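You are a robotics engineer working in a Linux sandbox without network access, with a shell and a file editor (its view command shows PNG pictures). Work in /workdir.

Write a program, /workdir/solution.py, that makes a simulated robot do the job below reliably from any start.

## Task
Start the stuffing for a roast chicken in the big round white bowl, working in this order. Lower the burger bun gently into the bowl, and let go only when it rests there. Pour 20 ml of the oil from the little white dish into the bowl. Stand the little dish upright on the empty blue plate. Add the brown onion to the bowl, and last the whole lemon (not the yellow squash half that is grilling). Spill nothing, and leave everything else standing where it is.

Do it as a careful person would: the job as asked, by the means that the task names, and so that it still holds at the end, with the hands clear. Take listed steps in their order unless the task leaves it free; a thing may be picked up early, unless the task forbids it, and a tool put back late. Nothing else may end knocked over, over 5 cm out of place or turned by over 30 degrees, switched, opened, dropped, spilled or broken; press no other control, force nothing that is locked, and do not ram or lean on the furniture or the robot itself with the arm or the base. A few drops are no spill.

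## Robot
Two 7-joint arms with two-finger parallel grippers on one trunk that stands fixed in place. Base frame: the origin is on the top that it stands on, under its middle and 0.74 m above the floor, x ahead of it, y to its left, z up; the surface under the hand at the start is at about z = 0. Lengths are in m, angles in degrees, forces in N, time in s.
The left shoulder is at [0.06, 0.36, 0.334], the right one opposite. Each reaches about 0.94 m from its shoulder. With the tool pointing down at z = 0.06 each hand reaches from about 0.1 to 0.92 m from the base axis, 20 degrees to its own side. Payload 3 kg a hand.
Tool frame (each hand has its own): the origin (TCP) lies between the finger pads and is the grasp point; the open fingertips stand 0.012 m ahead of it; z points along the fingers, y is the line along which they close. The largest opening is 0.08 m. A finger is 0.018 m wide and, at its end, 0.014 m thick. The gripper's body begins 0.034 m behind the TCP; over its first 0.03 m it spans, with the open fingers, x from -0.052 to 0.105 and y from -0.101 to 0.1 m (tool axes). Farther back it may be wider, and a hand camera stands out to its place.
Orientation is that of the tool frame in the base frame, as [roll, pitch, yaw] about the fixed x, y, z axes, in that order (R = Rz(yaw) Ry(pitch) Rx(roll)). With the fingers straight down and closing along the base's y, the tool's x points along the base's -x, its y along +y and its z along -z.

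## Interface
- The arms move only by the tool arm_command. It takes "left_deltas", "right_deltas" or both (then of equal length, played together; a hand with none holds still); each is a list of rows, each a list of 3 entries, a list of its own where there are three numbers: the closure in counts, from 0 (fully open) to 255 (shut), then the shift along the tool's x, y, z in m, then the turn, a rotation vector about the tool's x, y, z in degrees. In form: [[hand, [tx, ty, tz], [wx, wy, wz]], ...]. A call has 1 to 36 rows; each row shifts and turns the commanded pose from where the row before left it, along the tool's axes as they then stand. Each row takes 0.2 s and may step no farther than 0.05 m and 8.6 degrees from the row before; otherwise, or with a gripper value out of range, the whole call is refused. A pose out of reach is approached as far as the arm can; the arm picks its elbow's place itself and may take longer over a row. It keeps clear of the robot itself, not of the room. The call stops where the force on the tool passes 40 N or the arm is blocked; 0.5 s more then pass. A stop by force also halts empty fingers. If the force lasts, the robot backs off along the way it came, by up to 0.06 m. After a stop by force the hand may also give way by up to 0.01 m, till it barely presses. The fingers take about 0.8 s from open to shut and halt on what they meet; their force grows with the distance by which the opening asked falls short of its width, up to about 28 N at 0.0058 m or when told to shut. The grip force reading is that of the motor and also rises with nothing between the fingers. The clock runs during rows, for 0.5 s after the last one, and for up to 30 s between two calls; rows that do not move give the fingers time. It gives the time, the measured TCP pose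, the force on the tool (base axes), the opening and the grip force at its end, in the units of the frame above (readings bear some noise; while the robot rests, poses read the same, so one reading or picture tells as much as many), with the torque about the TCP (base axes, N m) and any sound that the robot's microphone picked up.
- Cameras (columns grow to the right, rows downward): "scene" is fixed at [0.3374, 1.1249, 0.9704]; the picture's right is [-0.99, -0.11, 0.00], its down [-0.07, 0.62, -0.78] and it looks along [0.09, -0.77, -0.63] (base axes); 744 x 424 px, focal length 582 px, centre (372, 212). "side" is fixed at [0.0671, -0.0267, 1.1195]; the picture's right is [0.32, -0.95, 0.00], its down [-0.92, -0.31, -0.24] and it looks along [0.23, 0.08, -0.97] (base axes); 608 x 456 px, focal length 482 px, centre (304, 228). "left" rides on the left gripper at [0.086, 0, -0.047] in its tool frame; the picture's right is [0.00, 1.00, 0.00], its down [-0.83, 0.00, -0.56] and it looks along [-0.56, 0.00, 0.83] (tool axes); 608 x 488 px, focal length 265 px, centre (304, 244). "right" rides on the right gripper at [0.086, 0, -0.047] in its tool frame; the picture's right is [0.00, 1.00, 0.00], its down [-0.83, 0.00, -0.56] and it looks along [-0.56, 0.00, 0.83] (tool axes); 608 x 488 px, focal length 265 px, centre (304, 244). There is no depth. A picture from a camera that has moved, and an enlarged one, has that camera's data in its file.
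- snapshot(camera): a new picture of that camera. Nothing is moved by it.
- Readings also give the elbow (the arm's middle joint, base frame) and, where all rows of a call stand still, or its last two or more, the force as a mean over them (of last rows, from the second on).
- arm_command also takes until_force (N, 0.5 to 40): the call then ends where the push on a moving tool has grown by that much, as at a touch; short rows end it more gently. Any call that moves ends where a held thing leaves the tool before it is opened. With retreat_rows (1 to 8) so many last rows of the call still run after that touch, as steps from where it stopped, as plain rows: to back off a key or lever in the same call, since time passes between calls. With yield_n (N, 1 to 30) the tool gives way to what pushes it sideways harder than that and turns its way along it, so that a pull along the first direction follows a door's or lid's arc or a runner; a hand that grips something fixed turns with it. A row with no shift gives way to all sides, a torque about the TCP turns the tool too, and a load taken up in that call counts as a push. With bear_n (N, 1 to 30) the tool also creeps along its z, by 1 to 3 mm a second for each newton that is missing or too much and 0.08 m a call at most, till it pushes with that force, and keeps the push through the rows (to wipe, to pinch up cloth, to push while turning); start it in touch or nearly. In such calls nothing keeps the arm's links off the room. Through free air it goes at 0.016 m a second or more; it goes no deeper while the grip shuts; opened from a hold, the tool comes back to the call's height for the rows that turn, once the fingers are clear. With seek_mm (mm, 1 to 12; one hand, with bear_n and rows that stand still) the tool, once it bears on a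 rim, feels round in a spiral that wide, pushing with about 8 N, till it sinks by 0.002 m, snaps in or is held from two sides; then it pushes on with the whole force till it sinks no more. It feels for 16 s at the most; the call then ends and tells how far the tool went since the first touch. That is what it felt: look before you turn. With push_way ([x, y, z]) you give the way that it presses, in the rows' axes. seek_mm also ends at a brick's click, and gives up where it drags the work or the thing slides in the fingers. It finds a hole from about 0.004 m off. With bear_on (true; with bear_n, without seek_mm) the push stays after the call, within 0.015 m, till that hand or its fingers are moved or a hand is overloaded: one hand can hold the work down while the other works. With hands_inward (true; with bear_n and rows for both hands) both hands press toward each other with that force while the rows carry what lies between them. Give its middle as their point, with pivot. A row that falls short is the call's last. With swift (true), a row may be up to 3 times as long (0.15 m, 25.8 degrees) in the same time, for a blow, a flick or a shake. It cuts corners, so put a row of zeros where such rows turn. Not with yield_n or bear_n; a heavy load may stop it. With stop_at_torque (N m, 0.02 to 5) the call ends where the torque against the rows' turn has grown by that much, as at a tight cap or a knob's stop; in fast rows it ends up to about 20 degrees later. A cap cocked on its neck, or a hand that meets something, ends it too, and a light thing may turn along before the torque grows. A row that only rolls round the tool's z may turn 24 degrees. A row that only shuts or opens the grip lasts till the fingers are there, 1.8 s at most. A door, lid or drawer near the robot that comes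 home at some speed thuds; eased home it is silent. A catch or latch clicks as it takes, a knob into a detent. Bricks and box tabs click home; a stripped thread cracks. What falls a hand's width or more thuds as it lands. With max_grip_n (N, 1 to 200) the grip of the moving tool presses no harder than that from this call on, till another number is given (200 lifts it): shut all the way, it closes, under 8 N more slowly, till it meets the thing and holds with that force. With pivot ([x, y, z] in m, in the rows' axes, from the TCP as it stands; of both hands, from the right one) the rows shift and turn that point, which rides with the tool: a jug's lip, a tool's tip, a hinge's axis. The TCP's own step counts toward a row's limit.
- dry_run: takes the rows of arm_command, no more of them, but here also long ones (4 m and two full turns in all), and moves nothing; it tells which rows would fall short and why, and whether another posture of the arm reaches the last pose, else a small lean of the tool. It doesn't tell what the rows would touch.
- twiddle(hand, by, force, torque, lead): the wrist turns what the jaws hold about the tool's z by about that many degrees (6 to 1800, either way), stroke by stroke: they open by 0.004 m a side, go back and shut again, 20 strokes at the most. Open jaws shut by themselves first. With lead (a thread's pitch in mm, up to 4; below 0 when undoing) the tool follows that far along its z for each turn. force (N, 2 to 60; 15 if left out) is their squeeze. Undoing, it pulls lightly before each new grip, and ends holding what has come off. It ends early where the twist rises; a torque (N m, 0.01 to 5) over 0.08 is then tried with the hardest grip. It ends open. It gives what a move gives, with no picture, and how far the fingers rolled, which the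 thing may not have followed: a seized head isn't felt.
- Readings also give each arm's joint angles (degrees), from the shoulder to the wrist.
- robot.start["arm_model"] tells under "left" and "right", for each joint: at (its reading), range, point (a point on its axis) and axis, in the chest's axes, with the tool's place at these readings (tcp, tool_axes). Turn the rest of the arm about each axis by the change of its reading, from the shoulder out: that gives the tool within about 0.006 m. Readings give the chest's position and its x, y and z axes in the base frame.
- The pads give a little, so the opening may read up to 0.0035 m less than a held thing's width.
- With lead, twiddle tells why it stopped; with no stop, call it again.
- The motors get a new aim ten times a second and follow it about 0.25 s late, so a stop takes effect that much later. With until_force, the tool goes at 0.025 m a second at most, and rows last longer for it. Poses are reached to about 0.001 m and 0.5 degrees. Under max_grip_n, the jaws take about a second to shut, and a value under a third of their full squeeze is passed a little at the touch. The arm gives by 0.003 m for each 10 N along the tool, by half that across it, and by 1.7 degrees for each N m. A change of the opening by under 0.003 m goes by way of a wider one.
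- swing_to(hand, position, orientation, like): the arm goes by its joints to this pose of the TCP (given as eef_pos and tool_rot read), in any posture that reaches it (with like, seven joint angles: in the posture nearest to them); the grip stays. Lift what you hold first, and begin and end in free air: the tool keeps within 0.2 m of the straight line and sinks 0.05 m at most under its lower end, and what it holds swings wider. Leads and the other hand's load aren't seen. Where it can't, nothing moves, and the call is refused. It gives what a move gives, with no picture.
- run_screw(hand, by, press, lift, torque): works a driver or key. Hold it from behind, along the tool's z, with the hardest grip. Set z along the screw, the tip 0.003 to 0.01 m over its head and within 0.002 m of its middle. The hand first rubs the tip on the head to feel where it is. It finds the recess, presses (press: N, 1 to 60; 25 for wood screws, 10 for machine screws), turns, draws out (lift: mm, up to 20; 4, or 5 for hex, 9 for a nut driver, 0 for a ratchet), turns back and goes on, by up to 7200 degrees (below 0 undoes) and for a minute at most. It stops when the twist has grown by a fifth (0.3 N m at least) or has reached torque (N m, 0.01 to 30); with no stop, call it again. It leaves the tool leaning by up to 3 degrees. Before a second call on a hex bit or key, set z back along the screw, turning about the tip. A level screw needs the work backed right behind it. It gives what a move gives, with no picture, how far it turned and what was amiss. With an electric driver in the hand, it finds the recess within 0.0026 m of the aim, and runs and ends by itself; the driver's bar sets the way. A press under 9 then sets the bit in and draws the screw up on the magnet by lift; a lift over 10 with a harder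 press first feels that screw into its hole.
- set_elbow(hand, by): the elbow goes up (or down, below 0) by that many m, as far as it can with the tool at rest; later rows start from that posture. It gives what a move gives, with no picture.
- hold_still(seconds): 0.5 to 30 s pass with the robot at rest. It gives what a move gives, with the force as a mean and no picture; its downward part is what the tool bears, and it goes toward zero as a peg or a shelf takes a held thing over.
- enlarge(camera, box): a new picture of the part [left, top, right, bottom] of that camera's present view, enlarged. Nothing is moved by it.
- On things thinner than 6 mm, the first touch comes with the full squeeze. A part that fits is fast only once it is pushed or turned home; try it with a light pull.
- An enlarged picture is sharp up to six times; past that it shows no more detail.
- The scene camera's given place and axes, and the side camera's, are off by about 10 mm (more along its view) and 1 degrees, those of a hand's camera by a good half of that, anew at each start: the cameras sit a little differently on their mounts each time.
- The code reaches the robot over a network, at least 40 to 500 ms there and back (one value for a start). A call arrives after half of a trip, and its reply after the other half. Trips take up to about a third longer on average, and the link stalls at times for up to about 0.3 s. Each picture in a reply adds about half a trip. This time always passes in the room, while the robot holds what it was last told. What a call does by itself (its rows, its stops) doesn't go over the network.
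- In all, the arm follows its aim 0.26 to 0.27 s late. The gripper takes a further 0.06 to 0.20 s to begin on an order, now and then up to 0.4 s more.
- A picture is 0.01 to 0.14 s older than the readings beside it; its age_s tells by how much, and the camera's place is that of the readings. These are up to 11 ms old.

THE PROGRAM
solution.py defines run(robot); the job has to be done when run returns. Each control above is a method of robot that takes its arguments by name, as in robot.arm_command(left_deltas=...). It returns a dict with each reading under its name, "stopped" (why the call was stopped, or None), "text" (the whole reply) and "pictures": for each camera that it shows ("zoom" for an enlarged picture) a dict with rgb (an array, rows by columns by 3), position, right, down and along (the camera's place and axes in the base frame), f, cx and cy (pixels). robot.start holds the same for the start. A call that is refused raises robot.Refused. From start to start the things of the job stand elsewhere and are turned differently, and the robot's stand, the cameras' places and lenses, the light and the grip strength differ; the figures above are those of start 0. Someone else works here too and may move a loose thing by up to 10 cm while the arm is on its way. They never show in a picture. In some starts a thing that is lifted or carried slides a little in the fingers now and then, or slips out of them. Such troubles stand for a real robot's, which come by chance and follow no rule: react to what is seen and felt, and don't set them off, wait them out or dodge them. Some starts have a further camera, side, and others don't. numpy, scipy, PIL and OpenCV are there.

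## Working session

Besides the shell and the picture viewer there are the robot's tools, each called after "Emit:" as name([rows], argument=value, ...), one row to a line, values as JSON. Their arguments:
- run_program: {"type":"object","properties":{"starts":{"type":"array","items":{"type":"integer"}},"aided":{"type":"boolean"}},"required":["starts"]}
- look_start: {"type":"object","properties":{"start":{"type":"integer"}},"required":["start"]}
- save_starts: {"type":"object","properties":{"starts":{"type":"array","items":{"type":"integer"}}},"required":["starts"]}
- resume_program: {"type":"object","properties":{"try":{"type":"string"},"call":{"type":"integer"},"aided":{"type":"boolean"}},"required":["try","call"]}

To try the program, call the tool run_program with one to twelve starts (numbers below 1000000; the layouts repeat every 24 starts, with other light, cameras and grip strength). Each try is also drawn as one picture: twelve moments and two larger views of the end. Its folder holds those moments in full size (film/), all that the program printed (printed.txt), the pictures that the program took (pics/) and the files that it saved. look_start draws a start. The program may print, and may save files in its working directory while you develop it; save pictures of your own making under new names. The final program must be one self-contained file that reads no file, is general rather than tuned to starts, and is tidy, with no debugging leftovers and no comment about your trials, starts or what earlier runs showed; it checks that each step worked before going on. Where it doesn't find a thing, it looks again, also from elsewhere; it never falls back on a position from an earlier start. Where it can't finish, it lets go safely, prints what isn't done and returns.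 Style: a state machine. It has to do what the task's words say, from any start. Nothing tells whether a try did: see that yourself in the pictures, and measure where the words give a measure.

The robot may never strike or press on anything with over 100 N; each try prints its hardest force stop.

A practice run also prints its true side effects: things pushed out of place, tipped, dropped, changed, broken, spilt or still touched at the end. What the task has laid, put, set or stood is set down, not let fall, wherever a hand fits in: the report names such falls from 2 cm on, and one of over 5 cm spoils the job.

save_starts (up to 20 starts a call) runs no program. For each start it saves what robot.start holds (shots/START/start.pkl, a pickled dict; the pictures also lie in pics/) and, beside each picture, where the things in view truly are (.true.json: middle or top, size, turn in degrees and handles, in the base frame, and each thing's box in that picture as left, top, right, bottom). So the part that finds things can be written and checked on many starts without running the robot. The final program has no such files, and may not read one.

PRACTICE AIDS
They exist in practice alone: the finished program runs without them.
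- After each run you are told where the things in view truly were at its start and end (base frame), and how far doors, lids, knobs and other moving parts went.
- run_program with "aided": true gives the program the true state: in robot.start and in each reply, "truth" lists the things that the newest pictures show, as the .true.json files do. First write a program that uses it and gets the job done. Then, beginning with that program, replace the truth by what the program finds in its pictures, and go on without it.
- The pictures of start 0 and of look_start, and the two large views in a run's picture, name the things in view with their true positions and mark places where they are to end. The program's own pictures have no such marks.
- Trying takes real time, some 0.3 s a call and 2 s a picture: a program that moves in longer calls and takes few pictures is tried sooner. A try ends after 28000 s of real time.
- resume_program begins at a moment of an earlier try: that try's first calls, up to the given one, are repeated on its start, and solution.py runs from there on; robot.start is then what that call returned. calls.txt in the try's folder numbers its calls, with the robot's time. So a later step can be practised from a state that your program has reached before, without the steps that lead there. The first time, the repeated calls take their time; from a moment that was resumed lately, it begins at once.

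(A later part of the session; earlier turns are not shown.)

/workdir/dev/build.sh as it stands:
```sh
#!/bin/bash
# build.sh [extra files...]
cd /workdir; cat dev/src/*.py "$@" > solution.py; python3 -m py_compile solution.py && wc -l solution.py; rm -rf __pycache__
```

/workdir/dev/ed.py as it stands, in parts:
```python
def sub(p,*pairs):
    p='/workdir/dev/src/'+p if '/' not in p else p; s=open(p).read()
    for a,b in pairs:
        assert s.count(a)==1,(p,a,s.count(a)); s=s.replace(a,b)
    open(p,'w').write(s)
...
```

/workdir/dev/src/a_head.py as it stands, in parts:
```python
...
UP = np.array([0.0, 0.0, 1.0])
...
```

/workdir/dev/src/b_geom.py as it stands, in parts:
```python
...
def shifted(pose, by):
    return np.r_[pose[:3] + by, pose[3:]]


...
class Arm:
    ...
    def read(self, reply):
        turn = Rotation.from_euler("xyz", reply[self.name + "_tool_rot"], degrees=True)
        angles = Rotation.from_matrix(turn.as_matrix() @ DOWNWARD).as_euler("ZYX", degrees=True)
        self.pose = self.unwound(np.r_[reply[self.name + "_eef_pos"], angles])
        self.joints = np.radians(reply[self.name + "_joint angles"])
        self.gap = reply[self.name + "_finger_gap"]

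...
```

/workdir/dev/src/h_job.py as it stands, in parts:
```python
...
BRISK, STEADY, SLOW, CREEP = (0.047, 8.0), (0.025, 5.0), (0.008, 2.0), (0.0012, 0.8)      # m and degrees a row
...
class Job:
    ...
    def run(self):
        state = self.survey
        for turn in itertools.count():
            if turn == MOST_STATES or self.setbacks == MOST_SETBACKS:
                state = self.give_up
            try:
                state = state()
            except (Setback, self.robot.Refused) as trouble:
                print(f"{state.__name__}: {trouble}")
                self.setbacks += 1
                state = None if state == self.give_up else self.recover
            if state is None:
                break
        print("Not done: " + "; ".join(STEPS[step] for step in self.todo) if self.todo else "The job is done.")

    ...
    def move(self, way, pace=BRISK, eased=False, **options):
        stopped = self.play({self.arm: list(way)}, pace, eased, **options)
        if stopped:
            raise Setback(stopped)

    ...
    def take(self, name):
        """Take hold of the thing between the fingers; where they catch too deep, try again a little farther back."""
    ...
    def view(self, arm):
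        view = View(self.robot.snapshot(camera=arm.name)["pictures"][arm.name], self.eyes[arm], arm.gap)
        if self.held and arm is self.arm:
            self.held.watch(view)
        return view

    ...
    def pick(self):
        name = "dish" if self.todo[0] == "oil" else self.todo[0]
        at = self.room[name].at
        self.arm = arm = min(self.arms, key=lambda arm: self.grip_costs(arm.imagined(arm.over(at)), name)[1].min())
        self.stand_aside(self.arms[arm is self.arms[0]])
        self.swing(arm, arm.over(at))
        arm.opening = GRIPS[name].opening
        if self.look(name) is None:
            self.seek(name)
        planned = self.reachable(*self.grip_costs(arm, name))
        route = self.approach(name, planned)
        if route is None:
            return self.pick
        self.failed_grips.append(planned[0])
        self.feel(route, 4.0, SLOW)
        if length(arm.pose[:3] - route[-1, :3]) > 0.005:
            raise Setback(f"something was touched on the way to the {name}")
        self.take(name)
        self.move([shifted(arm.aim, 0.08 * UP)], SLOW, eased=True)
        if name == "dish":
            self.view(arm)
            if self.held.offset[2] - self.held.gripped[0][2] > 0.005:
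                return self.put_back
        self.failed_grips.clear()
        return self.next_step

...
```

```bash
cd /workdir && cat dev/src/a_head.py dev/src/b_geom.py dev/src/c_shapes.py
```

```text
"""Start the stuffing: bun into the bowl, 20 ml of oil, dish onto the plate, then onion and lemon.

A pose is [x, y, z, yaw, pitch, roll] of the tool; with all three angles zero the fingers point
straight down and close along the base's y. Lengths are in m, angles in degrees.
"""
import copy
import itertools
from collections import namedtuple

import cv2
import numpy as np
from scipy import ndimage
from scipy.optimize import least_squares
from scipy.spatial.transform import Rotation

HANDS = ("left", "right")
UP = np.array([0.0, 0.0, 1.0])
DOWNWARD = np.diag([-1.0, 1.0, -1.0])
WIDEST = 0.08                   # the open gripper
HIGH = 0.46                     # a hand at this height is clear of everything on the table


# ---------------------------------------------------------------- geometry

def heading(degrees):
    """Level unit vector(s) at these angles from the base's x."""
    angle = np.radians(degrees)
    return np.stack([np.cos(angle), np.sin(angle), np.zeros_like(angle)], -1)


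def bearing(vector):
    return np.degrees(np.arctan2(vector[..., 1], vector[..., 0]))


def wrap(degrees):
    return (degrees + 180.0) % 360.0 - 180.0


def length(vector):
    return np.linalg.norm(vector, axis=-1)


def apart(a, b):
    """Distance seen from above."""
    return length(np.asarray(a)[..., :2] - np.asarray(b)[..., :2])


def axes(pose):
    """The tool's axes, as the columns of a matrix, for one pose or many."""
    angles = np.reshape(pose[..., 3:], (-1, 3))
    turn = Rotation.from_euler("ZYX", angles, degrees=True).as_matrix()
    return (turn @ DOWNWARD).reshape(pose.shape[:-1] + (3, 3))


def leaning(point, toward, lean, side):
    """Pose that leans from straight down toward a bearing, one finger above the other."""
    return np.r_[point, toward - 90.0 * side, 0.0, lean * side]


def shifted(pose, by):
    return np.r_[pose[:3] + by, pose[3:]]


def at_height(pose, z):
    return np.r_[pose[:2], z, pose[3:]]


def backed(pose, by):
    return shifted(pose, -by * axes(pose)[:, 2])


class Arm:
    """One arm: its kinematics, its latest readings and what it was last told."""

    def __init__(self, start, name):
        model, chest = start["arm_model"][name], np.array(start["chest position"])
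        self.name = name
        self.rest = np.radians(model["at"])
        self.low, self.high = np.radians(model["range"]).T
        self.pivots = np.array(model["point"]) + chest
        self.hinges = np.array(model["axis"]) / length(np.array(model["axis"]))[:, None]
        self.rest_tcp = np.array(model["tcp"]) + chest
        self.rest_axes = np.array(model["tool_axes"]).T
        self.shoulder = self.pivots[0]
        self.inward = -np.sign(self.shoulder[1])
        self.opening = WIDEST
        self.read(start)
        self.aim = self.pose

    def read(self, reply):
        turn = Rotation.from_euler("xyz", reply[self.name + "_tool_rot"], degrees=True)
        angles = Rotation.from_matrix(turn.as_matrix() @ DOWNWARD).as_euler("ZYX", degrees=True)
        self.pose = self.unwound(np.r_[reply[self.name + "_eef_pos"], angles])
        self.joints = np.radians(reply[self.name + "_joint angles"])
        self.gap = reply[self.name + "_finger_gap"]

    def unwound(self, pose):
        """The same pose(s), with the yaw counted within the turn that the wrist can make."""
        pose = np.array(pose, float)
        middle = bearing(pose[..., :3] - self.shoulder) + 45.0 * self.inward
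        pose[..., 3] = middle + wrap(pose[..., 3] - middle)
        return pose

    def unwound_routes(self, routes):
        """The same routes, each with all its yaws moved by the whole turns that unwind its last pose."""
        routes = np.array(routes, float)
        routes[..., 3] += (self.unwound(routes) - routes)[..., -1:, 3]
        return routes

    def around(self, swing, radius, z, twist=0.0, pitch=0.0):
        """Pose given about the shoulder; swing and twist count toward the other arm."""
        point = self.shoulder + radius * heading(swing * self.inward)
        return np.r_[point[:2], z, (swing + twist) * self.inward, pitch, 0.0]

    def over(self, point, pitch=20.0):
        """A high pose, well within reach, whose camera looks down on a point."""
        swing = np.clip(bearing(point - self.shoulder) * self.inward, -45.0, 62.0)
        return self.around(swing, np.clip(apart(point, self.shoulder), 0.4, 0.62), HIGH, pitch=pitch)

    def imagined(self, pose):
        """This arm as it would stand at a pose, with its elbow up."""
        arm, swing = copy.copy(self), bearing(pose[:3] - self.shoulder) * self.inward
        plain = np.radians([[swing, 0.0, 0.0, 105.0, 0.0, 70.0, swing - pose[3] * self.inward]])
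        arm.aim, arm.joints = pose, self.follow(plain, pose[None], 10)[0][0]
        return arm

    def between(self, a, b, shares):
        """Poses on the way from a to b, which curves round the shoulder as the arm does."""
        a, b, shares = a[..., None, :], b[..., None, :], np.asarray(shares)[:, None]
        way = a + shares * (b - a)
        from_a, from_b = a[..., :3] - self.shoulder, b[..., :3] - self.shoulder
        swing = bearing(from_a) + shares[:, 0] * (bearing(from_b) - bearing(from_a))
        radius = length(from_a[..., :2]) + shares[:, 0] * (length(from_b[..., :2]) - length(from_a[..., :2]))
        way[..., :2] = (self.shoulder + radius[..., None] * heading(swing))[..., :2]
        return way

    def forward(self, joints):
        """TCP, tool axes, joint points and joint axes for each row of joint angles."""
        turn, shift = np.tile(np.eye(3), (len(joints), 1, 1)), np.zeros((len(joints), 3))
        points, hinges = [], []
        for k, (pivot, hinge) in enumerate(zip(self.pivots, self.hinges)):
            points.append(turn @ pivot + shift)
            hinges.append(turn @ hinge)
            turn = turn @ Rotation.from_rotvec(np.outer(joints[:, k] - self.rest[k], hinge)).as_matrix()
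            shift = points[-1] - turn @ pivot
        return turn @ self.rest_tcp + shift, turn @ self.rest_axes, np.stack(points, 1), np.stack(hinges, 1)

    def follow(self, joints, poses, rounds=4):
        """Joint angles that reach the poses from the given ones, and by how much they miss."""
        wanted = axes(poses)
        middle, half = (self.low + self.high) / 2, (self.high - self.low) / 2
        for k in range(rounds + 1):
            tcp, tool, points, hinges = self.forward(joints)
            twist = Rotation.from_matrix(wanted @ tool.transpose(0, 2, 1)).as_rotvec()
            error = np.concatenate([poses[:, :3] - tcp, 0.3 * twist], 1)
            if k == rounds:
                return joints, length(error), points
            effect = np.concatenate([np.cross(hinges, tcp[:, None] - points), 0.3 * hinges], 2)
            ease = -0.1 * ((joints - middle) / half) ** 5 * (k < rounds - 2)
            left = error - np.einsum("nji,nj->ni", effect, ease)
            gain = np.linalg.solve(effect.transpose(0, 2, 1) @ effect + 2e-4 * np.eye(6), left[..., None])
            step = ease + (effect @ gain)[..., 0]
            step *= np.minimum(1.0, 0.35 / (np.abs(step).max(1, keepdims=True) + 1e-9))
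            joints = np.clip(joints + step, self.low, self.high)

    def rows(self, start, poses, opening, stride, twist, eased=False):
        """Rows for arm_command that lead from start through the poses."""
        closure = int(round(255 * (1 - np.clip(opening / WIDEST, 0, 1))))
        way = start[None]
        for pose in poses:
            fine = self.between(way[-1], pose, np.linspace(0, 1, 21))
            turns = Rotation.from_matrix(axes(fine))
            need = 20 * max(length(np.diff(fine[:, :3], axis=0)).max() / stride,
                            np.degrees((turns[:-1].inv() * turns[1:]).magnitude()).max() / twist)
            speeds = np.ones(int(need) + 1)
            if eased:
                speeds = np.r_[0.2, 0.5, 0.8, speeds[3:], 0.8, 0.5, 0.2]
            way = np.r_[way, self.between(way[-1], pose, np.cumsum(speeds) / speeds.sum())]
        turns = Rotation.from_matrix(axes(way))
        shifts = turns[:-1].inv().apply(np.diff(way[:, :3], axis=0))
        twists = (turns[:-1].inv() * turns[1:]).as_rotvec(degrees=True)
        return [[closure, s.tolist(), t.tolist()] for s, t in zip(shifts, twists)]


# ---------------------------------------------------------------- the things

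class Shape:
    """A solid of revolution, from its outline as (radius, height) in mm."""

    SPAN, GRAIN = 0.2, 0.001

    def __init__(self, outline, lying=False):
        self.outline = np.array(outline) / 1000.0
        self.lying = lying
        self.radius = self.outline[:, 0].max()
        self.seat = self.radius if lying else -self.outline[:, 1].min()
        grid = np.stack(np.meshgrid(np.arange(0, self.SPAN, self.GRAIN),
                                    np.arange(-self.SPAN, self.SPAN, self.GRAIN), indexing="ij"), -1)
        self.table, inside = np.full(grid.shape[:2], np.inf), np.zeros(grid.shape[:2], bool)
        for a, b in zip(self.outline[:-1], self.outline[1:]):
            share = np.clip((grid - a) @ (b - a) / ((b - a) @ (b - a)), 0, 1)
            self.table = np.minimum(self.table, length(grid - a - share[..., None] * (b - a)))
            if a[1] != b[1]:
                crossing = a[0] + (grid[..., 1] - a[1]) * (b[0] - a[0]) / (b[1] - a[1])
                inside ^= ((a[1] > grid[..., 1]) != (b[1] > grid[..., 1])) & (grid[..., 0] < crossing)
        self.table[inside] *= -1

    def distance(self, offsets, axis):
        """Signed distance from the surface, for points given from the shape's origin."""
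        height = (offsets * axis).sum(-1)
        radius = np.sqrt(np.maximum((offsets * offsets).sum(-1) - height ** 2, 0))
        cells = np.stack([radius, height + self.SPAN]) / self.GRAIN
        return ndimage.map_coordinates(self.table, cells, order=1, mode="nearest")


SHAPES = {
    "bun": Shape([(0, -27), (38, -27), (47, -21), (50, -10), (52, 1), (49, 11), (39, 21), (22, 28), (0, 30)]),
    "onion": Shape([(0, -26), (19, -24), (29, -18), (35, -9), (36.5, 0), (35, 11), (29, 23), (17, 33), (7, 40), (0, 51)]),
    "lemon": Shape([(0, -42), (11, -36), (20, -27), (26, -15), (29, 0), (26, 15), (20, 27), (11, 36), (0, 42)], True),
    "bowl": Shape([(0, 0), (55, 0), (76, 15), (86, 26), (93, 38), (109, 66), (104, 66), (88, 40), (81, 29),
                   (72, 19), (58, 11), (45, 7), (0, 7)]),
    "dish": Shape([(0, 0), (24, 0), (32, 7), (37, 12), (41, 22), (42, 30), (0, 30)]),
    "plate": Shape([(0, 0), (75, 0), (134, 20), (134, 25), (95, 20), (70, 9), (0, 9)]),
}
HUES = {"bun": (14, 42, 0.36), "onion": (14, 38, 0.42), "lemon": (39, 64, 0.5),
        "plate": (200, 235, 0.38), "dish": (40, 75, 0.19)}       # lowest and highest hue, least saturation
WARMTH = {"bun": 0.35, "onion": 0.25, "lemon": 0.55}              # least red over blue, as a share of white
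RIMS = {"bowl": (0.1065, 0.065), "dish": (0.0405, 0.030), "plate": (0.134, 0.024)}     # radius, height
FOODS = ("bun", "onion", "lemon")
GOALS = {"bun": "bowl", "dish": "plate", "onion": "bowl", "lemon": "bowl"}


class Thing:
    """One of the job's things at a place: the middle of a food, the foot of a vessel."""

    def __init__(self, name, at, axis=UP, quality=1.0, doubt=0.002):
        self.name, self.shape = name, SHAPES[name]
        self.at, self.axis, self.quality = np.array(at, float), np.array(axis, float), quality
        self.spread = doubt ** 2 * np.eye(3)

    def distance(self, points):
        return self.shape.distance(points - self.at, self.axis)

    def take_in(self, seen, camera):
        """Bring the place up to date with a sighting, which is unsure of a food's distance; tells the change."""
        sight, change = seen.at - camera, seen.at - self.at
        noise = (0.0005 + 0.005 * length(sight)) ** 2 * np.eye(3) + (self.name in FOODS) * np.outer(sight, sight) / 30 ** 2
        spread = self.spread + 0.0015 ** 2 * np.eye(3)
        if change @ np.linalg.solve(spread + noise, change) > 12:
            spread = np.diag([0.05, 0.05, 0.015]) ** 2
        gain = spread @ np.linalg.inv(spread + noise)
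        self.at, self.spread = self.at + gain @ change, spread - gain @ spread
        self.axis, self.quality = seen.axis, seen.quality
        return gain @ change
```

```bash
cd /workdir && cat dev/src/d_vision.py dev/src/e_mount.py dev/src/f_room.py
```

```text
# ---------------------------------------------------------------- seeing

class Eye:
    """A hand camera's mount in the tool frame: as it is given, and as it has been found to be."""

    def __init__(self, picture, pose):
        self.given_frame = np.array([picture[key] for key in ("right", "down", "along")]) @ axes(pose)
        self.given_place = (np.array(picture["position"]) - pose[:3]) @ axes(pose)
        self.shift, self.turn = np.zeros(3), np.zeros(3)

    def placed(self, tcp, tool):
        """The camera's position and axes in the base frame."""
        tool = tool @ Rotation.from_rotvec(self.turn).as_matrix()
        return tcp + tool @ (self.given_place + self.shift), self.given_frame @ tool.T


class View:
    """A hand camera's picture, balanced on its own white."""

    def __init__(self, picture, eye, gap):
        self.eye, self.gap = eye, gap
        given = np.array([picture[key] for key in ("right", "down", "along")])
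        self.tool = Rotation.from_matrix(given.T @ eye.given_frame).as_matrix()
        self.tcp = np.array(picture["position"]) - self.tool @ eye.given_place
        self.focus, self.middle = picture["f"], np.array([picture["cx"], picture["cy"]]) - 0.5
        self.rgb = cv2.GaussianBlur(np.asarray(picture["rgb"], np.float32), (0, 0), 0.8)
        most, least = self.rgb.max(2), self.rgb.min(2)
        white = np.median(self.rgb[(least >= 0.7 * most) & (most >= 0.6 * np.percentile(least, 90))], axis=0)
        self.colour = self.rgb / np.maximum(np.nan_to_num(white), 1.0)
        self.hue, self.saturation, self.value = cv2.split(cv2.cvtColor(self.colour, cv2.COLOR_RGB2HSV))
        self.place()

    def place(self):
        """Take over the mount as it is known now, and mark what the fingers hide."""
        self.position, self.frame = self.eye.placed(self.tcp, self.tool)
        self.hidden = np.ones(self.hue.shape, np.uint8)
        self.hidden[3:-25, 3:-3] = 0
        for side in (-1, 1):
            finger = [(x, side * (self.gap / 2 + y), z) for x in (-0.0115, 0.0115)
                      for y, z in ((-0.002, 0.012), (0.015, 0.012), (-0.002, -0.04), (0.034, -0.04))]
            self.hide(finger)

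    def hide(self, points):
        """Mark as hidden what lies behind these points of the tool frame."""
        corners = self.pixels(self.tcp + points @ self.tool.T)
        cv2.fillConvexPoly(self.hidden, cv2.convexHull(corners.astype(np.int32)), 1)

    def pixels(self, points):
        seen = (points - self.position) @ self.frame.T
        return self.middle + self.focus * seen[..., :2] / np.maximum(seen[..., 2:], 1e-3)

    def rays(self, pixels):
        flat = (pixels - self.middle) / self.focus
        rays = np.concatenate([flat, np.ones_like(flat[..., :1])], -1) @ self.frame
        return rays / length(rays)[..., None]

    def sample(self, image, points, outside=0.0):
        """What the image holds where the points appear."""
        pixels = self.pixels(points)
        return ndimage.map_coordinates(np.asarray(image, np.float32), [pixels[..., 1], pixels[..., 0]],
                                       order=1, cval=outside)

    def shows(self, points):
        return self.sample(self.hidden, points, 1.0) < 0.5

    def mask(self, name):
        """Pixels in that thing's colour."""
        low, high, strength = HUES[name]
        return (self.hue > low) & (self.hue < high) & (self.saturation > strength) & (self.value > 0.2)


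def outlines(view, name):
    """For each patch in that food's colour, the rays along its edge."""
    coloured = view.mask(name) & (view.hidden == 0)
    mask = cv2.morphologyEx(coloured.astype(np.uint8), cv2.MORPH_CLOSE, np.ones((5, 5)))
    mask = cv2.morphologyEx(mask, cv2.MORPH_OPEN, np.ones((5, 5)))
    cut = cv2.dilate(view.hidden, np.ones((7, 7)))
    warmth = view.colour[..., 0] - view.colour[..., 2]
    steps = np.linspace(-3, 4, 15)
    for edge in cv2.findContours(mask, cv2.RETR_EXTERNAL, cv2.CHAIN_APPROX_NONE)[0]:
        patch = cv2.drawContours(np.zeros_like(mask), [edge], 0, 1, cv2.FILLED) > 0
        if patch.sum() < 200 or coloured[patch].mean() < 0.85:
            continue
        if np.median(warmth[patch]) < WARMTH[name] or np.median(view.saturation[patch]) < 0.48:
            continue
        edge = edge[np.linspace(0, len(edge), int(np.clip(len(edge) / 4, 80, 160)), endpoint=False).astype(int), 0]
        along = np.roll(edge, -2, 0) - np.roll(edge, 2, 0)
        outward = along[:, ::-1] * [-1, 1] / (length(along)[:, None] + 1e-6)
        lines = edge[:, None] + steps[:, None] * outward[:, None]
        fall = np.maximum(-np.gradient(ndimage.map_coordinates(warmth, lines.T[::-1], order=1).T, axis=1), 1e-4)
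        sharp = edge + outward * (fall ** 3 @ steps / (fall ** 3).sum(1))[:, None]
        sharp = sharp[cut[edge[:, 1], edge[:, 0]] == 0]
        beside = ndimage.map_coordinates(view.value, (edge + 6 * outward).T[::-1], order=0, mode="nearest")
        on_grill = np.mean(beside < 0.35) > 0.6
        if len(sharp) >= 40 and not on_grill:
            yield view.rays(sharp)


def fit_food(view, name, rays, at, axis):
    """The food near this place whose silhouette runs along the rays; its quality is the share of it found."""
    shape = SHAPES[name]
    steps = np.linspace(-0.045, 0.045, 19)[:, None, None]

    def placed(values):
        return Thing(name, values[:3], heading(bearing(axis) + 1000 * values[3]) if shape.lying else UP)

    def misses(values, rays):
        nearest = rays @ (values[:3] - view.position)
        return placed(values).distance(view.position + (nearest[:, None] + steps) * rays).min(0)

    values = np.r_[at, 0.0] if shape.lying else at
    for scale in (0.005, 0.0015):
        near = rays[np.abs(misses(values, rays)) < 3.5 * scale]
        if len(near) < 20:
            return Thing(name, at, axis, 0.0)
        values = least_squares(lambda v: np.r_[misses(v, near), 0.04 * (v[:3] - at)], values,
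                               loss="cauchy", f_scale=scale, max_nfev=25).x
    thing = placed(values)
    sight = thing.at - view.position
    close = rays[np.abs(misses(values, rays)) < 0.002 + 0.003 * length(sight)]
    side = np.cross(sight, view.frame[0])
    around = np.arctan2(close @ side * length(sight), close @ np.cross(sight, side))
    thing.quality = len(set(np.floor(around * 8 / np.pi))) / 16
    return thing


def find_foods(view, name):
    """All patches of a picture that have this food's colour, shape and size."""
    shape, found = SHAPES[name], []
    for rays in outlines(view, name):
        sight = rays.mean(0) / length(rays.mean(0))
        spread = np.median(length(rays - sight))
        at = view.position + sight * np.median(length(shape.outline)) / spread
        if not -0.15 < at[2] < 0.3:
            continue
        axis = UP
        if shape.lying:
            level = view.position + rays * (at[2] - view.position[2]) / rays[:, 2:]
            axis = np.linalg.svd(level - level.mean(0))[2][0]
        thing = fit_food(view, name, rays, at, axis)
        if thing.quality >= 0.55:
            found.append(thing)
    return found


def fit_vessel(view, name, at):
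    """The standing vessel whose rim shows near this place; its quality is the share found of the rim in view."""
    radius, height = RIMS[name]
    spokes = heading(np.arange(0.0, 360.0, 4.0))
    grain = max(0.0012, length(at - view.position) / view.focus * 0.8)
    steps = np.linspace(-6, 6, 37) * grain
    centre = at + height * UP
    for _ in range(3):
        points = centre + (radius + steps)[:, None] * spokes[:, None]
        if name == "plate":
            marks = -ndimage.gaussian_filter1d(view.sample(view.saturation, points), 3, order=1) * 3
        else:
            marks = -ndimage.gaussian_filter1d(view.sample(view.colour[..., 1], points), 3, order=2) * 9
        marks *= np.exp(-(steps / grain / 7) ** 2)
        shown = view.shows(points[:, 18])
        usable = shown & (marks.max(1) > 0.003)
        if usable.sum() < 25:
            return Thing(name, at, quality=0.0)
        out, slopes = steps[marks.argmax(1)][usable], np.c_[spokes[usable, :2], np.ones(usable.sum())]
        fit = least_squares(lambda v: np.r_[slopes @ v - out, v[2]], np.zeros(3), loss="cauchy", f_scale=grain)
        centre[:2] += fit.x[:2]
    close = np.abs(fit.fun[:-1]) < 0.6 * grain + 0.015 * radius
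    return Thing(name, centre - height * UP, quality=close.sum() / (0.8 * shown.sum() + 0.2 * len(spokes)))


def coloured_as(view, thing):
    """Whether a vessel shows its own colours: blue, white, or white round oil."""
    radius, height = RIMS[thing.name]
    spokes = heading(np.arange(0.0, 360.0, 10.0))

    def share(mask, size, z):
        points = thing.at + z * UP + size * radius * spokes
        return np.sum((view.sample(mask, points) > 0.5) & view.shows(points)) / max(12, view.shows(points).sum())

    white = (view.saturation < 0.2) & (view.value > 0.55)
    if thing.name == "plate":
        return share(view.mask("plate"), 0.9, height) > 0.6
    if thing.name == "bowl":
        return share(white, 0.95, height) > 0.6
    oil = view.mask("dish") & (view.colour[..., 0] - view.colour[..., 2] < WARMTH["lemon"])
    return share(white, 1.0, height) > 0.6 and share(oil, 0.35, 0.022) > 0.6


def find_vessels(view, name):
    """All circles of this vessel's size and colours in a picture."""
    radius, height = RIMS[name]
    cell = radius / 16 if name == "dish" else 0.004
    xs, ys = np.arange(0.0, 0.95, cell), np.arange(-0.85, 0.7, cell)
    plane = np.stack(np.meshgrid(xs, ys, [height], indexing="ij"), -1)[:, :, 0]
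    blur = max(0.3, 0.4 * cell * view.focus / view.position[2])
    flat = view.sample(cv2.GaussianBlur(view.colour[..., 1], (0, 0), blur), plane)
    dx, dy = np.gradient(flat)
    seen = ndimage.binary_erosion(view.shows(plane), iterations=2)
    grain = (dx + 1j * dy) ** 2 / (dx ** 2 + dy ** 2 + 0.012 ** 2) * seen
    span = np.arange(-int(radius / cell) - 4, int(radius / cell) + 5)
    offsets = span[:, None] + 1j * span
    ring = np.exp(-(np.abs(offsets) - radius / cell) ** 2 / 2)
    ring = ring / ring.sum() * np.exp(2j * np.angle(offsets))
    votes = sum(cv2.filter2D(part(grain), -1, part(ring), borderType=cv2.BORDER_CONSTANT) for part in (np.real, np.imag))
    peaks = np.argwhere((votes > 0.2) & (votes == ndimage.maximum_filter(votes, 15)))
    found = []
    for i, j in peaks[np.argsort(-votes[tuple(peaks.T)])][:20]:
        guess = Thing(name, [xs[i], ys[j], 0.0])
        if coloured_as(view, guess):
            thing = fit_vessel(view, name, guess.at)
            if thing.quality >= 0.6:
                found.append(thing)
    return found


def find(view, name):
    """Everything in a picture that looks like this thing and is at a height where it can be."""
    found = find_foods(view, name) if name in FOODS else find_vessels(view, name)
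    return [thing for thing in found if -0.02 < thing.at[2] < (0.19 if name == "bun" else 0.1)]


def find_again(view, known):
    """The thing where it was, or else near there; None if this picture does not show it."""
    if known.name in FOODS:
        rays = np.concatenate([np.zeros((0, 3)), *outlines(view, known.name)])
        guesses = known.at + np.r_[[np.zeros(3)], 0.022 * heading(np.arange(0.0, 360.0, 60.0))]
        found = [fit_food(view, known.name, rays, guess, known.axis) for guess in guesses]
        found = [thing for thing in found if thing.quality >= 0.5 and abs(thing.at[2] - known.at[2]) < 0.025]
    else:
        found = [fit_vessel(view, known.name, known.at)]
        found = [thing for thing in found if thing.quality >= 0.6 and coloured_as(view, thing)]
    if not found or max(thing.quality for thing in found) < 0.75:
        found += [thing for thing in find(view, known.name) if apart(thing.at, known.at) < 0.15]
    return max(found, key=lambda thing: thing.quality - 3 * length(thing.at - known.at), default=None)


def find_in_bowl(views, name, bowl):
    """A food that lies in the bowl, where others may hide a part of it; None unless two pictures agree on it."""
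    views = sorted((view for view in views if view.shows(bowl.at[None])[0]), key=lambda view: apart(view.position, bowl.at))
    found = []
    for view in views[:4]:
        rays = np.concatenate([np.zeros((0, 3)), *outlines(view, name)])
        guesses = bowl.at + 0.045 * UP + 0.045 * heading(np.arange(0.0, 360.0, 30.0))
        found.append(max((fit_food(view, name, rays, guess, UP) for guess in guesses), key=lambda thing: thing.quality))
    found = [thing for thing in found if thing.quality >= 0.55 and 0.02 < thing.at[2] < 0.1]
    return next((a for a, b in itertools.combinations(found, 2) if length(a.at - b.at) < 0.025), None)


def agreed(views, name):
    """The sightings (view, thing) of one thing on which the most pictures agree."""
    sightings = [(view, thing) for view in views for thing in find(view, name)]
    groups = [[(view, thing) for view, thing in sightings if length(thing.at - middle.at) < 0.03]
              for _, middle in sightings]
    groups = [group for group in groups if len({id(view) for view, _ in group}) >= 2]
    return max(groups, key=lambda group: sum(thing.quality for _, thing in group), default=[])


PAD_OUTLINE = np.array([(9, 9.2, -6), (9, 8.8, 9.1), (9, -1.2, 9), (-9, 0.2, -5.9), (-9, 8.6, -5.9),
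                        (8, 8.5, -5.7)]) / 1000.0          # two runs of corners, from the finger's face


def shift_by_pads(views):
    """How far a hand camera sits from its given place, told by where the dark finger pads appear."""
    view = views[-1]
    brightest = np.sqrt(np.max([each.rgb.mean(2) for each in views], axis=0))
    shares, ends = np.linspace(0.1, 0.9, 9)[:, None, None], np.array([0, 1, 3, 4])
    edge = (PAD_OUTLINE[ends] * (1 - shares) + PAD_OUTLINE[ends + 1] * shares).reshape(-1, 3)
    along = np.tile(PAD_OUTLINE[ends + 1] - PAD_OUTLINE[ends], (len(shares), 1))
    points, outward = [], []
    for side in (-1, 1):
        here, ahead = (view.tcp + (local + [0, view.gap / 2, 0]) * [1, side, 1] @ view.tool.T
                       for local in (edge, edge + 0.01 * along))
        tangent = view.pixels(ahead) - view.pixels(here)
        points.append(here)
        outward.append(side * tangent[:, ::-1] * [-1, 1] / length(tangent)[:, None])
    points, outward = np.concatenate(points), np.concatenate(outward)
    best = np.zeros(3)
    for step, count, width in ((0.002, 13, 3.0), (0.0007, 4, 1.5), (0.0002, 4, 1.0)):
        shade = cv2.GaussianBlur(brightest, (0, 0), width)
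        grid = best + step * (np.indices((2 * count + 1,) * 3).reshape(3, -1).T - count)
        pixels = view.pixels(points - (grid @ view.tool.T)[:, None])
        outer, inner = (ndimage.map_coordinates(shade, (pixels + way * width * outward).T[::-1], order=1)
                        for way in (1, -1))
        best = grid[np.argmax((outer - inner).mean(0))]
    return best


def reconcile(sightings, eyes):
    """Places of the things, and turns of these cameras' mounts, that suit all the sightings best."""
    names = list(sightings)
    first = np.array([np.median([thing.at for _, thing in sightings[name]], axis=0) for name in names])
    marks = [(k, view, thing.quality, RIMS[name][1] * UP if name in RIMS else np.zeros(3), thing.at)
             for k, name in enumerate(names) for view, thing in sightings[name]]
    seen = [view.frame @ (at + rim - view.position) for _, view, _, rim, at in marks]
    held = np.array([[0.0, 0.0, 30.0 if name in RIMS else 0.2] for name in names])

    def misses(values):
        moves = values[:first.size].reshape(-1, 3)
        for eye, turn in zip(eyes, values[first.size:].reshape(-1, 3)):
            eye.turn = turn
        errors = [(held * moves).ravel(), 0.1 * values[first.size:]]
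        for (k, view, quality, rim, _), was in zip(marks, seen):
            position, frame = view.eye.placed(view.tcp, view.tool)
            now = frame @ (first[k] + moves[k] + rim - position)
            errors.append(quality ** 2 * (now / length(now) - was / length(was)))
        return np.concatenate(errors)

    best = least_squares(misses, np.zeros(first.size + 3 * len(eyes)), loss="soft_l1", f_scale=0.002, max_nfev=20).x
    misses(best)
    places = first + best[:first.size].reshape(-1, 3)
    surest = {name: max(sightings[name], key=lambda s: s[1].quality - apart(s[0].position, s[1].at))[1] for name in names}
    return {name: Thing(name, at, surest[name].axis) for name, at in zip(names, places)}


# ---------------------------------------------------------------- the room

def bare(view):
    """Pixels of empty table, floor or plate: wide, even patches that are white or bluish."""
    smooth = np.log(cv2.medianBlur(view.colour, 5) + 0.05)
    warmth = cv2.GaussianBlur(smooth[..., 0] + smooth[..., 1] - 2 * smooth[..., 2], (0, 0), 1.2)
    rough = (np.hypot(*np.gradient(smooth[..., 1])) > 0.018) | (np.hypot(*np.gradient(warmth)) > 0.014)
    plain = ~rough & (view.value > 0.25) & (view.saturation < 0.35) | view.mask("plate")
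    patches, count = ndimage.label(ndimage.binary_opening(plain & (view.hidden == 0), iterations=2))
    red, green, blue = (ndimage.mean(view.colour[..., k], patches, np.arange(count + 1)) for k in range(3))
    wide = (np.bincount(patches.ravel()) > 1000) & ((green > 0.8) & (red < 1.1 * blue) | (red < 0.92 * blue))
    wide[0] = False
    return cv2.morphologyEx(wide[patches].astype(np.uint8), cv2.MORPH_CLOSE, np.ones((9, 9)))


class Clutter:
    """Everything else on the table: the space that no picture shows to be empty."""

    CORNER, CELL, CELLS = np.array([0.15, -0.9, 0.025]), 0.01, (80, 165, 30)

    def __init__(self, views, things):
        points = self.CORNER + self.CELL * np.moveaxis(np.indices(self.CELLS), 0, -1)
        seen, empty = np.zeros(self.CELLS, int), np.zeros(self.CELLS, bool)
        for view in views:
            seen += view.shows(points)
            empty |= view.sample(bare(view), points) > 0.99
        for thing in things:
            top = thing.at[2] + thing.shape.outline[:, 1].max()
            size = max(thing.shape.radius, thing.shape.outline[-1, 1])
            empty |= (apart(points, thing.at) < size + 0.022) & (points[..., 2] < top + 0.08)
        parts, _ = ndimage.label(ndimage.binary_opening((seen >= 2) & ~empty, np.ones((2, 2, 2))))
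        standing = np.isin(parts, parts[..., :3]) & (parts > 0)
        self.solid = (parts > 0) & (ndimage.distance_transform_edt(~standing) * self.CELL < 0.1)
        self.field = ndimage.distance_transform_edt(~self.solid) * self.CELL

    def distance(self, points):
        cells = (points - self.CORNER) / self.CELL
        beyond = length(cells - np.clip(cells, 0, np.array(self.CELLS) - 1)) * self.CELL
        return np.hypot(ndimage.map_coordinates(self.field, np.moveaxis(cells, -1, 0), order=1, mode="nearest"), beyond)


class Post:
    """An upright cylinder on the table."""

    def __init__(self, at, radius, top):
        self.at, self.radius, self.top = at, radius, top

    def distance(self, points):
        out, above = apart(points, self.at) - self.radius, points[..., 2] - self.top
        return np.hypot(np.maximum(out, 0), np.maximum(above, 0)) + np.minimum(np.maximum(out, above), 0)


class Rod:
    """A round bar with round ends."""

    def __init__(self, a, b, radius):
        self.a, self.along, self.radius = a, b - a, radius

    def distance(self, points):
        share = np.clip((points - self.a) @ self.along / (self.along @ self.along), 0, 1)
        return length(points - self.a - share[..., None] * self.along) - self.radius


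def robot_parts(arm, other):
    """What one arm's hand has to keep clear of: both columns, the mast and the links of the other arm."""
    _, _, (points,), (hinges,) = other.forward(other.joints[None])
    return [Rod(arm.shoulder * [1, 1, 0], arm.shoulder, 0.08), Rod(np.zeros(3), 1.2 * UP, 0.05),
            Rod(other.shoulder * [1, 1, 0], points[3], 0.08), Rod(points[3], points[4], 0.08),
            Rod(other.shoulder - 0.075 * hinges[1], other.shoulder + 0.075 * hinges[1], 0.08)]
```

```bash
cd /workdir && cat dev/dbg.py; ls runs | tail -20; cat dev/ed.py
```

```text
# ================= practice-only logging layer
import builtins as _b, traceback as _tb, os as _os
_LOG=[]
def print(*a):
    _LOG.append(' '.join(str(x) for x in a))
    if _ECHO: _b.print(_LOG[-1])
_ECHO=False
_TN={'burger bun':'bun','onion':'onion','lemon':'lemon','white vegetable bowl':'bowl','white oil dish':'dish','blue meat plate':'plate'}
def _f(v,k=1000): return '('+','.join('%d'%round(x*k) for x in v)+')'
class _Spy:
    def __init__(s,robot): s.r=robot; s.start=robot.start; s.Refused=robot.Refused; s.T={}; s.t=0; s.n=0; s.raw={}; s.see(robot.start,True); s.last=robot.start
    def see(s,r,quiet=False):
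        for t in r.get('truth',[]):
            if t['name'] not in _TN and t['name'] not in ('drink can','olive oil bottle','pepper mill','salt shaker','barbecue sauce bottle','dial'): continue
            k=_TN.get(t['name'],t['name']); c=np.array(t['centre']); s.raw[k]=t
            if k in s.T and length(c-s.T[k])>0.0025 and not quiet:
                own=_JOB.held is not None and _JOB.held.name==k; e=''
                if own:
                    p=_JOB.arm; q=copy.copy(p); q.read(s.last); e='inhand'+_f((c-q.pose[:3])@axes(q.pose))
                print(f"      {'truth' if own else 'TRUTH'} {k} {_f(s.T[k])}->{_f(c)}", 'tilt %s'%t['tilt'] if t.get('tilt') else '',e)
            if k not in s.T or length(c-s.T[k])>0.0025: s.T[k]=c
    def __getattr__(s,name):
        def call(**kw):
            if s.n>420 or (s.t>1100 and s.n>150): raise RuntimeError('practice cap')
            r=getattr(s.r,name)(**kw); s.n+=1; s.t=r.get('t',s.t)
            if 'left_eef_pos' in r: s.last=r
            if name=='dry_run':
                if 'every row is in reach' not in r['text']: print('   DRY:',r['text'][:260].replace('\n',' '))
            elif name in('arm_command','hold_still','swing_to') and _JOB.arm is not None:
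                h=kw.get('hand') or ([k.split('_')[0] for k in kw if k.endswith('deltas')]+[_JOB.arm.name])[0]
                x={k:v for k,v in r.items() if 'sound' in k or 'heard' in k}
                print(f"    #{s.n} {s.t:.0f}s {name[:4]} {h[0]} {_f(r[h+'_eef_pos'])} gap {r[h+'_finger_gap']*1000:.1f}/{r.get(h+'_gripper_force')} F{r.get(h+'_mean force',r[h+'_wrist_force'])} J{_f(r[h+'_joint angles'],1)}",('STOP '+r['stopped'][:170]) if r.get('stopped') else '',('SOUND '+str(x)) if x else '')
            s.see(r)
            return r
        return call
def _wrap(name):
    f=getattr(Job,name)
    def g(self,*a,**k):
        print(f'== {name} #{_SPY.n} t={_SPY.t:.0f} todo={self.todo[:1]}'); return f(self,*a,**k)
    g.__name__=name; setattr(Job,name,g)
for _n in ('survey','put_back','pick','lay_bun','pour','stand_dish','add','finish','recover','give_up','check','seek','inspect','review','top_up'):
    if hasattr(Job,_n): _wrap(_n)
_look=Job.look
def _look2(self,name,*a,**k):
    m=_look(self,name,*a,**k); th=self.room[name]; t=_SPY.raw.get(name); e=''
    if m is None: print(f'   look {name} #{_SPY.n} NOT SEEN'); return m
    if t:
        c=np.array(t['centre']); d=th.at-c
        if name in RIMS: d[2]=0
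        if name=='onion': d[2]+=.013
        e='err'+_f(d)
    print(f'   look {name} #{_SPY.n} at{_f(th.at)} q{th.quality:.2f} {e}','MOVED'+_f(m) if length(m)>=MOVED else ''); return m
Job.look=_look2
_reach=Job.reachable
def _reach2(self,routes,cost):
    r=_reach(self,routes,cost); k=np.argmin(np.abs(routes[:,-1,:3]-r[-1,:3]).sum(1)+np.abs(wrap(routes[:,-1,3:]-r[-1,3:])).sum(1))
    print(f'   plan {self.arm.name} best {cost.min():.2f} took {cost[k]:.2f} end {_f(r[-1,:3])} {_f(r[-1,3:],1)}'); return r
Job.reachable=_reach2
MOST_STATES=40
_watch=Held.watch
def _watch2(self,view):
    n=len(self.oil); _watch(self,view)
    if self.name=='dish':
        t=_SPY.raw.get('dish'); tr=(np.array(t['centre'])-view.tcp)@view.tool if t else np.zeros(3)
        print(f'   watch #{_SPY.n} true{_f(tr)} tilt {t and t.get("tilt")} held{_f(self.offset+.015*self.axis)} tilt {np.degrees(np.arccos((view.tool@self.axis)[2])):.1f} oil {np.round(self.oil[n:],1)}')
        _CASES.append(dict(n=_SPY.n,eye=dict(view.eye.__dict__),gap=view.gap,tcp=view.tcp,gripped=self.gripped,true=tr,tilt=t and t.get('tilt',0),poured=_JOB.oil_to_keep is not None,hand=_JOB.arm.name))
_CASES=[]
Held.watch=_watch2
def run(robot):
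    global _SPY,_JOB
    _SPY=_Spy(robot); _JOB=Job(_SPY)
    try: _JOB.run()
    except Exception: print('CRASH',_tb.format_exc())
    _b.print(_LOG[-1][-300:],'setbacks',sum(l.startswith('== recover') for l in _LOG))
    import pickle; pickle.dump(_CASES,open('cases.pkl','wb'))
    open('log.txt','w').write('\n'.join(_LOG)+'\n')
026_start14
026_start16
026_start17
026_start18
026_start6
026_start9
027_start11
027_start14
027_start7
028_start14
028_start6
028_start7
029_start11
029_start14
029_start6
029_start7
030_start16
031_start14
031_start6
031_start9
def sub(p,*pairs):
    p='/workdir/dev/src/'+p if '/' not in p else p; s=open(p).read()
    for a,b in pairs:
        assert s.count(a)==1,(p,a,s.count(a)); s=s.replace(a,b)
    open(p,'w').write(s)
def between(p,a,b,new):
    p='/workdir/dev/src/'+p if '/' not in p else p; s=open(p).read()
    i=s.index(a); j=s.index(b,i+1) if b else len(s)
    open(p,'w').write(s[:i]+new+s[j:])
```

```bash
cd /workdir && python3 - <<'E'
exec(open('/workdir/dev/ed.py').read())
sub('h_job.py',
("""        self.take(name)
        self.move([shifted(arm.aim, 0.08 * UP)], SLOW, eased=True)
        if name == "dish":
            self.view(arm)
            if self.held.offset[2] - self.held.gripped[0][2] > 0.005:
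                return self.put_back
""","""        self.take(name)
        gap = arm.gap
        self.move([shifted(arm.aim, 0.08 * UP)], SLOW, eased=True)
        if name == "dish":
            self.view(arm)
            if self.held.offset[2] - self.held.gripped[0][2] > 0.008 or arm.gap > gap + 0.0012:
                return self.put_back
"""),
("except (Setback, self.robot.Refused) as trouble:","except (Setback, ValueError, self.robot.Refused) as trouble:"),
)
E
dev/build.sh dev/dbg.py; cat dev/hist.py; grep -n "watch\|== " runs/026_start18/log.txt | head -40
```

```text
1409 solution.py
import re,sys
# in-hand history + events of runs
for d in sys.argv[1:]:
    print('##',d); last=None;prev=None
    for l in open(d+'/log.txt').read().split('\n'):
        m=re.match(r'\s+#(\d+) (\d+)s (\w+) . (\S+) gap ([\d.]+)',l)
        if m: last=m.groups()
        m=re.search(r'truth (\w+).*?(tilt \d+)? inhand\((\S+)\)',l)
        if m:
            v=[int(x) for x in m.group(3).split(',')]; cur=(m.group(1),v)
            if prev is None or cur[0]!=prev[0] or max(abs(a-b) for a,b in zip(v,prev[1]))>2: print('  ',*last,*m.groups()); prev=cur
        if re.search('MOVED|NOT SEEN|DRY|CRASH|== (recover|seek|give)|^[a-z_]+: ',l): print('  ',l.strip()[:150])
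1:== survey #0 t=0 todo=['bun']
9:== pick #19 t=26 todo=['bun']
30:== lay_bun #38 t=78 todo=['bun']
54:== inspect #55 t=121 todo=['bun']
57:== pick #57 t=122 todo=['oil']
73:== recover #70 t=147 todo=['oil']
80:== survey #76 t=167 todo=['oil']
88:== pick #95 t=192 todo=['oil']
108:   watch #112 true(0,-34,26) tilt 1 held(1,-38,33) tilt 3.1 oil [45.4]
109:== put_back #112 t=236 todo=['oil']
118:== pick #118 t=252 todo=['oil']
132:== pick #131 t=278 todo=['oil']
151:== recover #147 t=312 todo=['oil']
159:== survey #154 t=333 todo=['oil']
167:== pick #173 t=358 todo=['oil']
189:   watch #195 true(0,34,25) tilt 1 held(-1,36,25) tilt 0.1 oil [11.9]
190:== pour #195 t=413 todo=['oil']
197:   watch #200 true(0,34,25) tilt 1 held(-1,36,25) tilt 0.1 oil [17.5]
202:   watch #203 true(0,33,25) tilt 1 held(-1,36,25) tilt 0.1 oil [18.2]
212:   watch #209 true(0,34,25) tilt 1 held(-1,36,25) tilt 0.3 oil [13.9]
213:== stand_dish #209 t=460 todo=['dish']
218:   watch #213 true(0,34,25) tilt 1 held(-1,36,25) tilt 0.4 oil [14.4]
223:   watch #216 true(0,34,28) tilt 1 held(0,35,29) tilt 1.5 oil [14.7]
232:== inspect #221 t=486 todo=['dish']
235:== pick #223 t=488 todo=['onion']
253:== add #238 t=522 todo=['onion']
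275:== inspect #253 t=558 todo=['onion']
278:== pick #255 t=559 todo=['lemon']
296:== add #271 t=597 todo=['lemon']
315:== inspect #283 t=619 todo=['lemon']
318:== give_up #285 t=620 todo=[]
319:== finish #285 t=620 todo=[]
```

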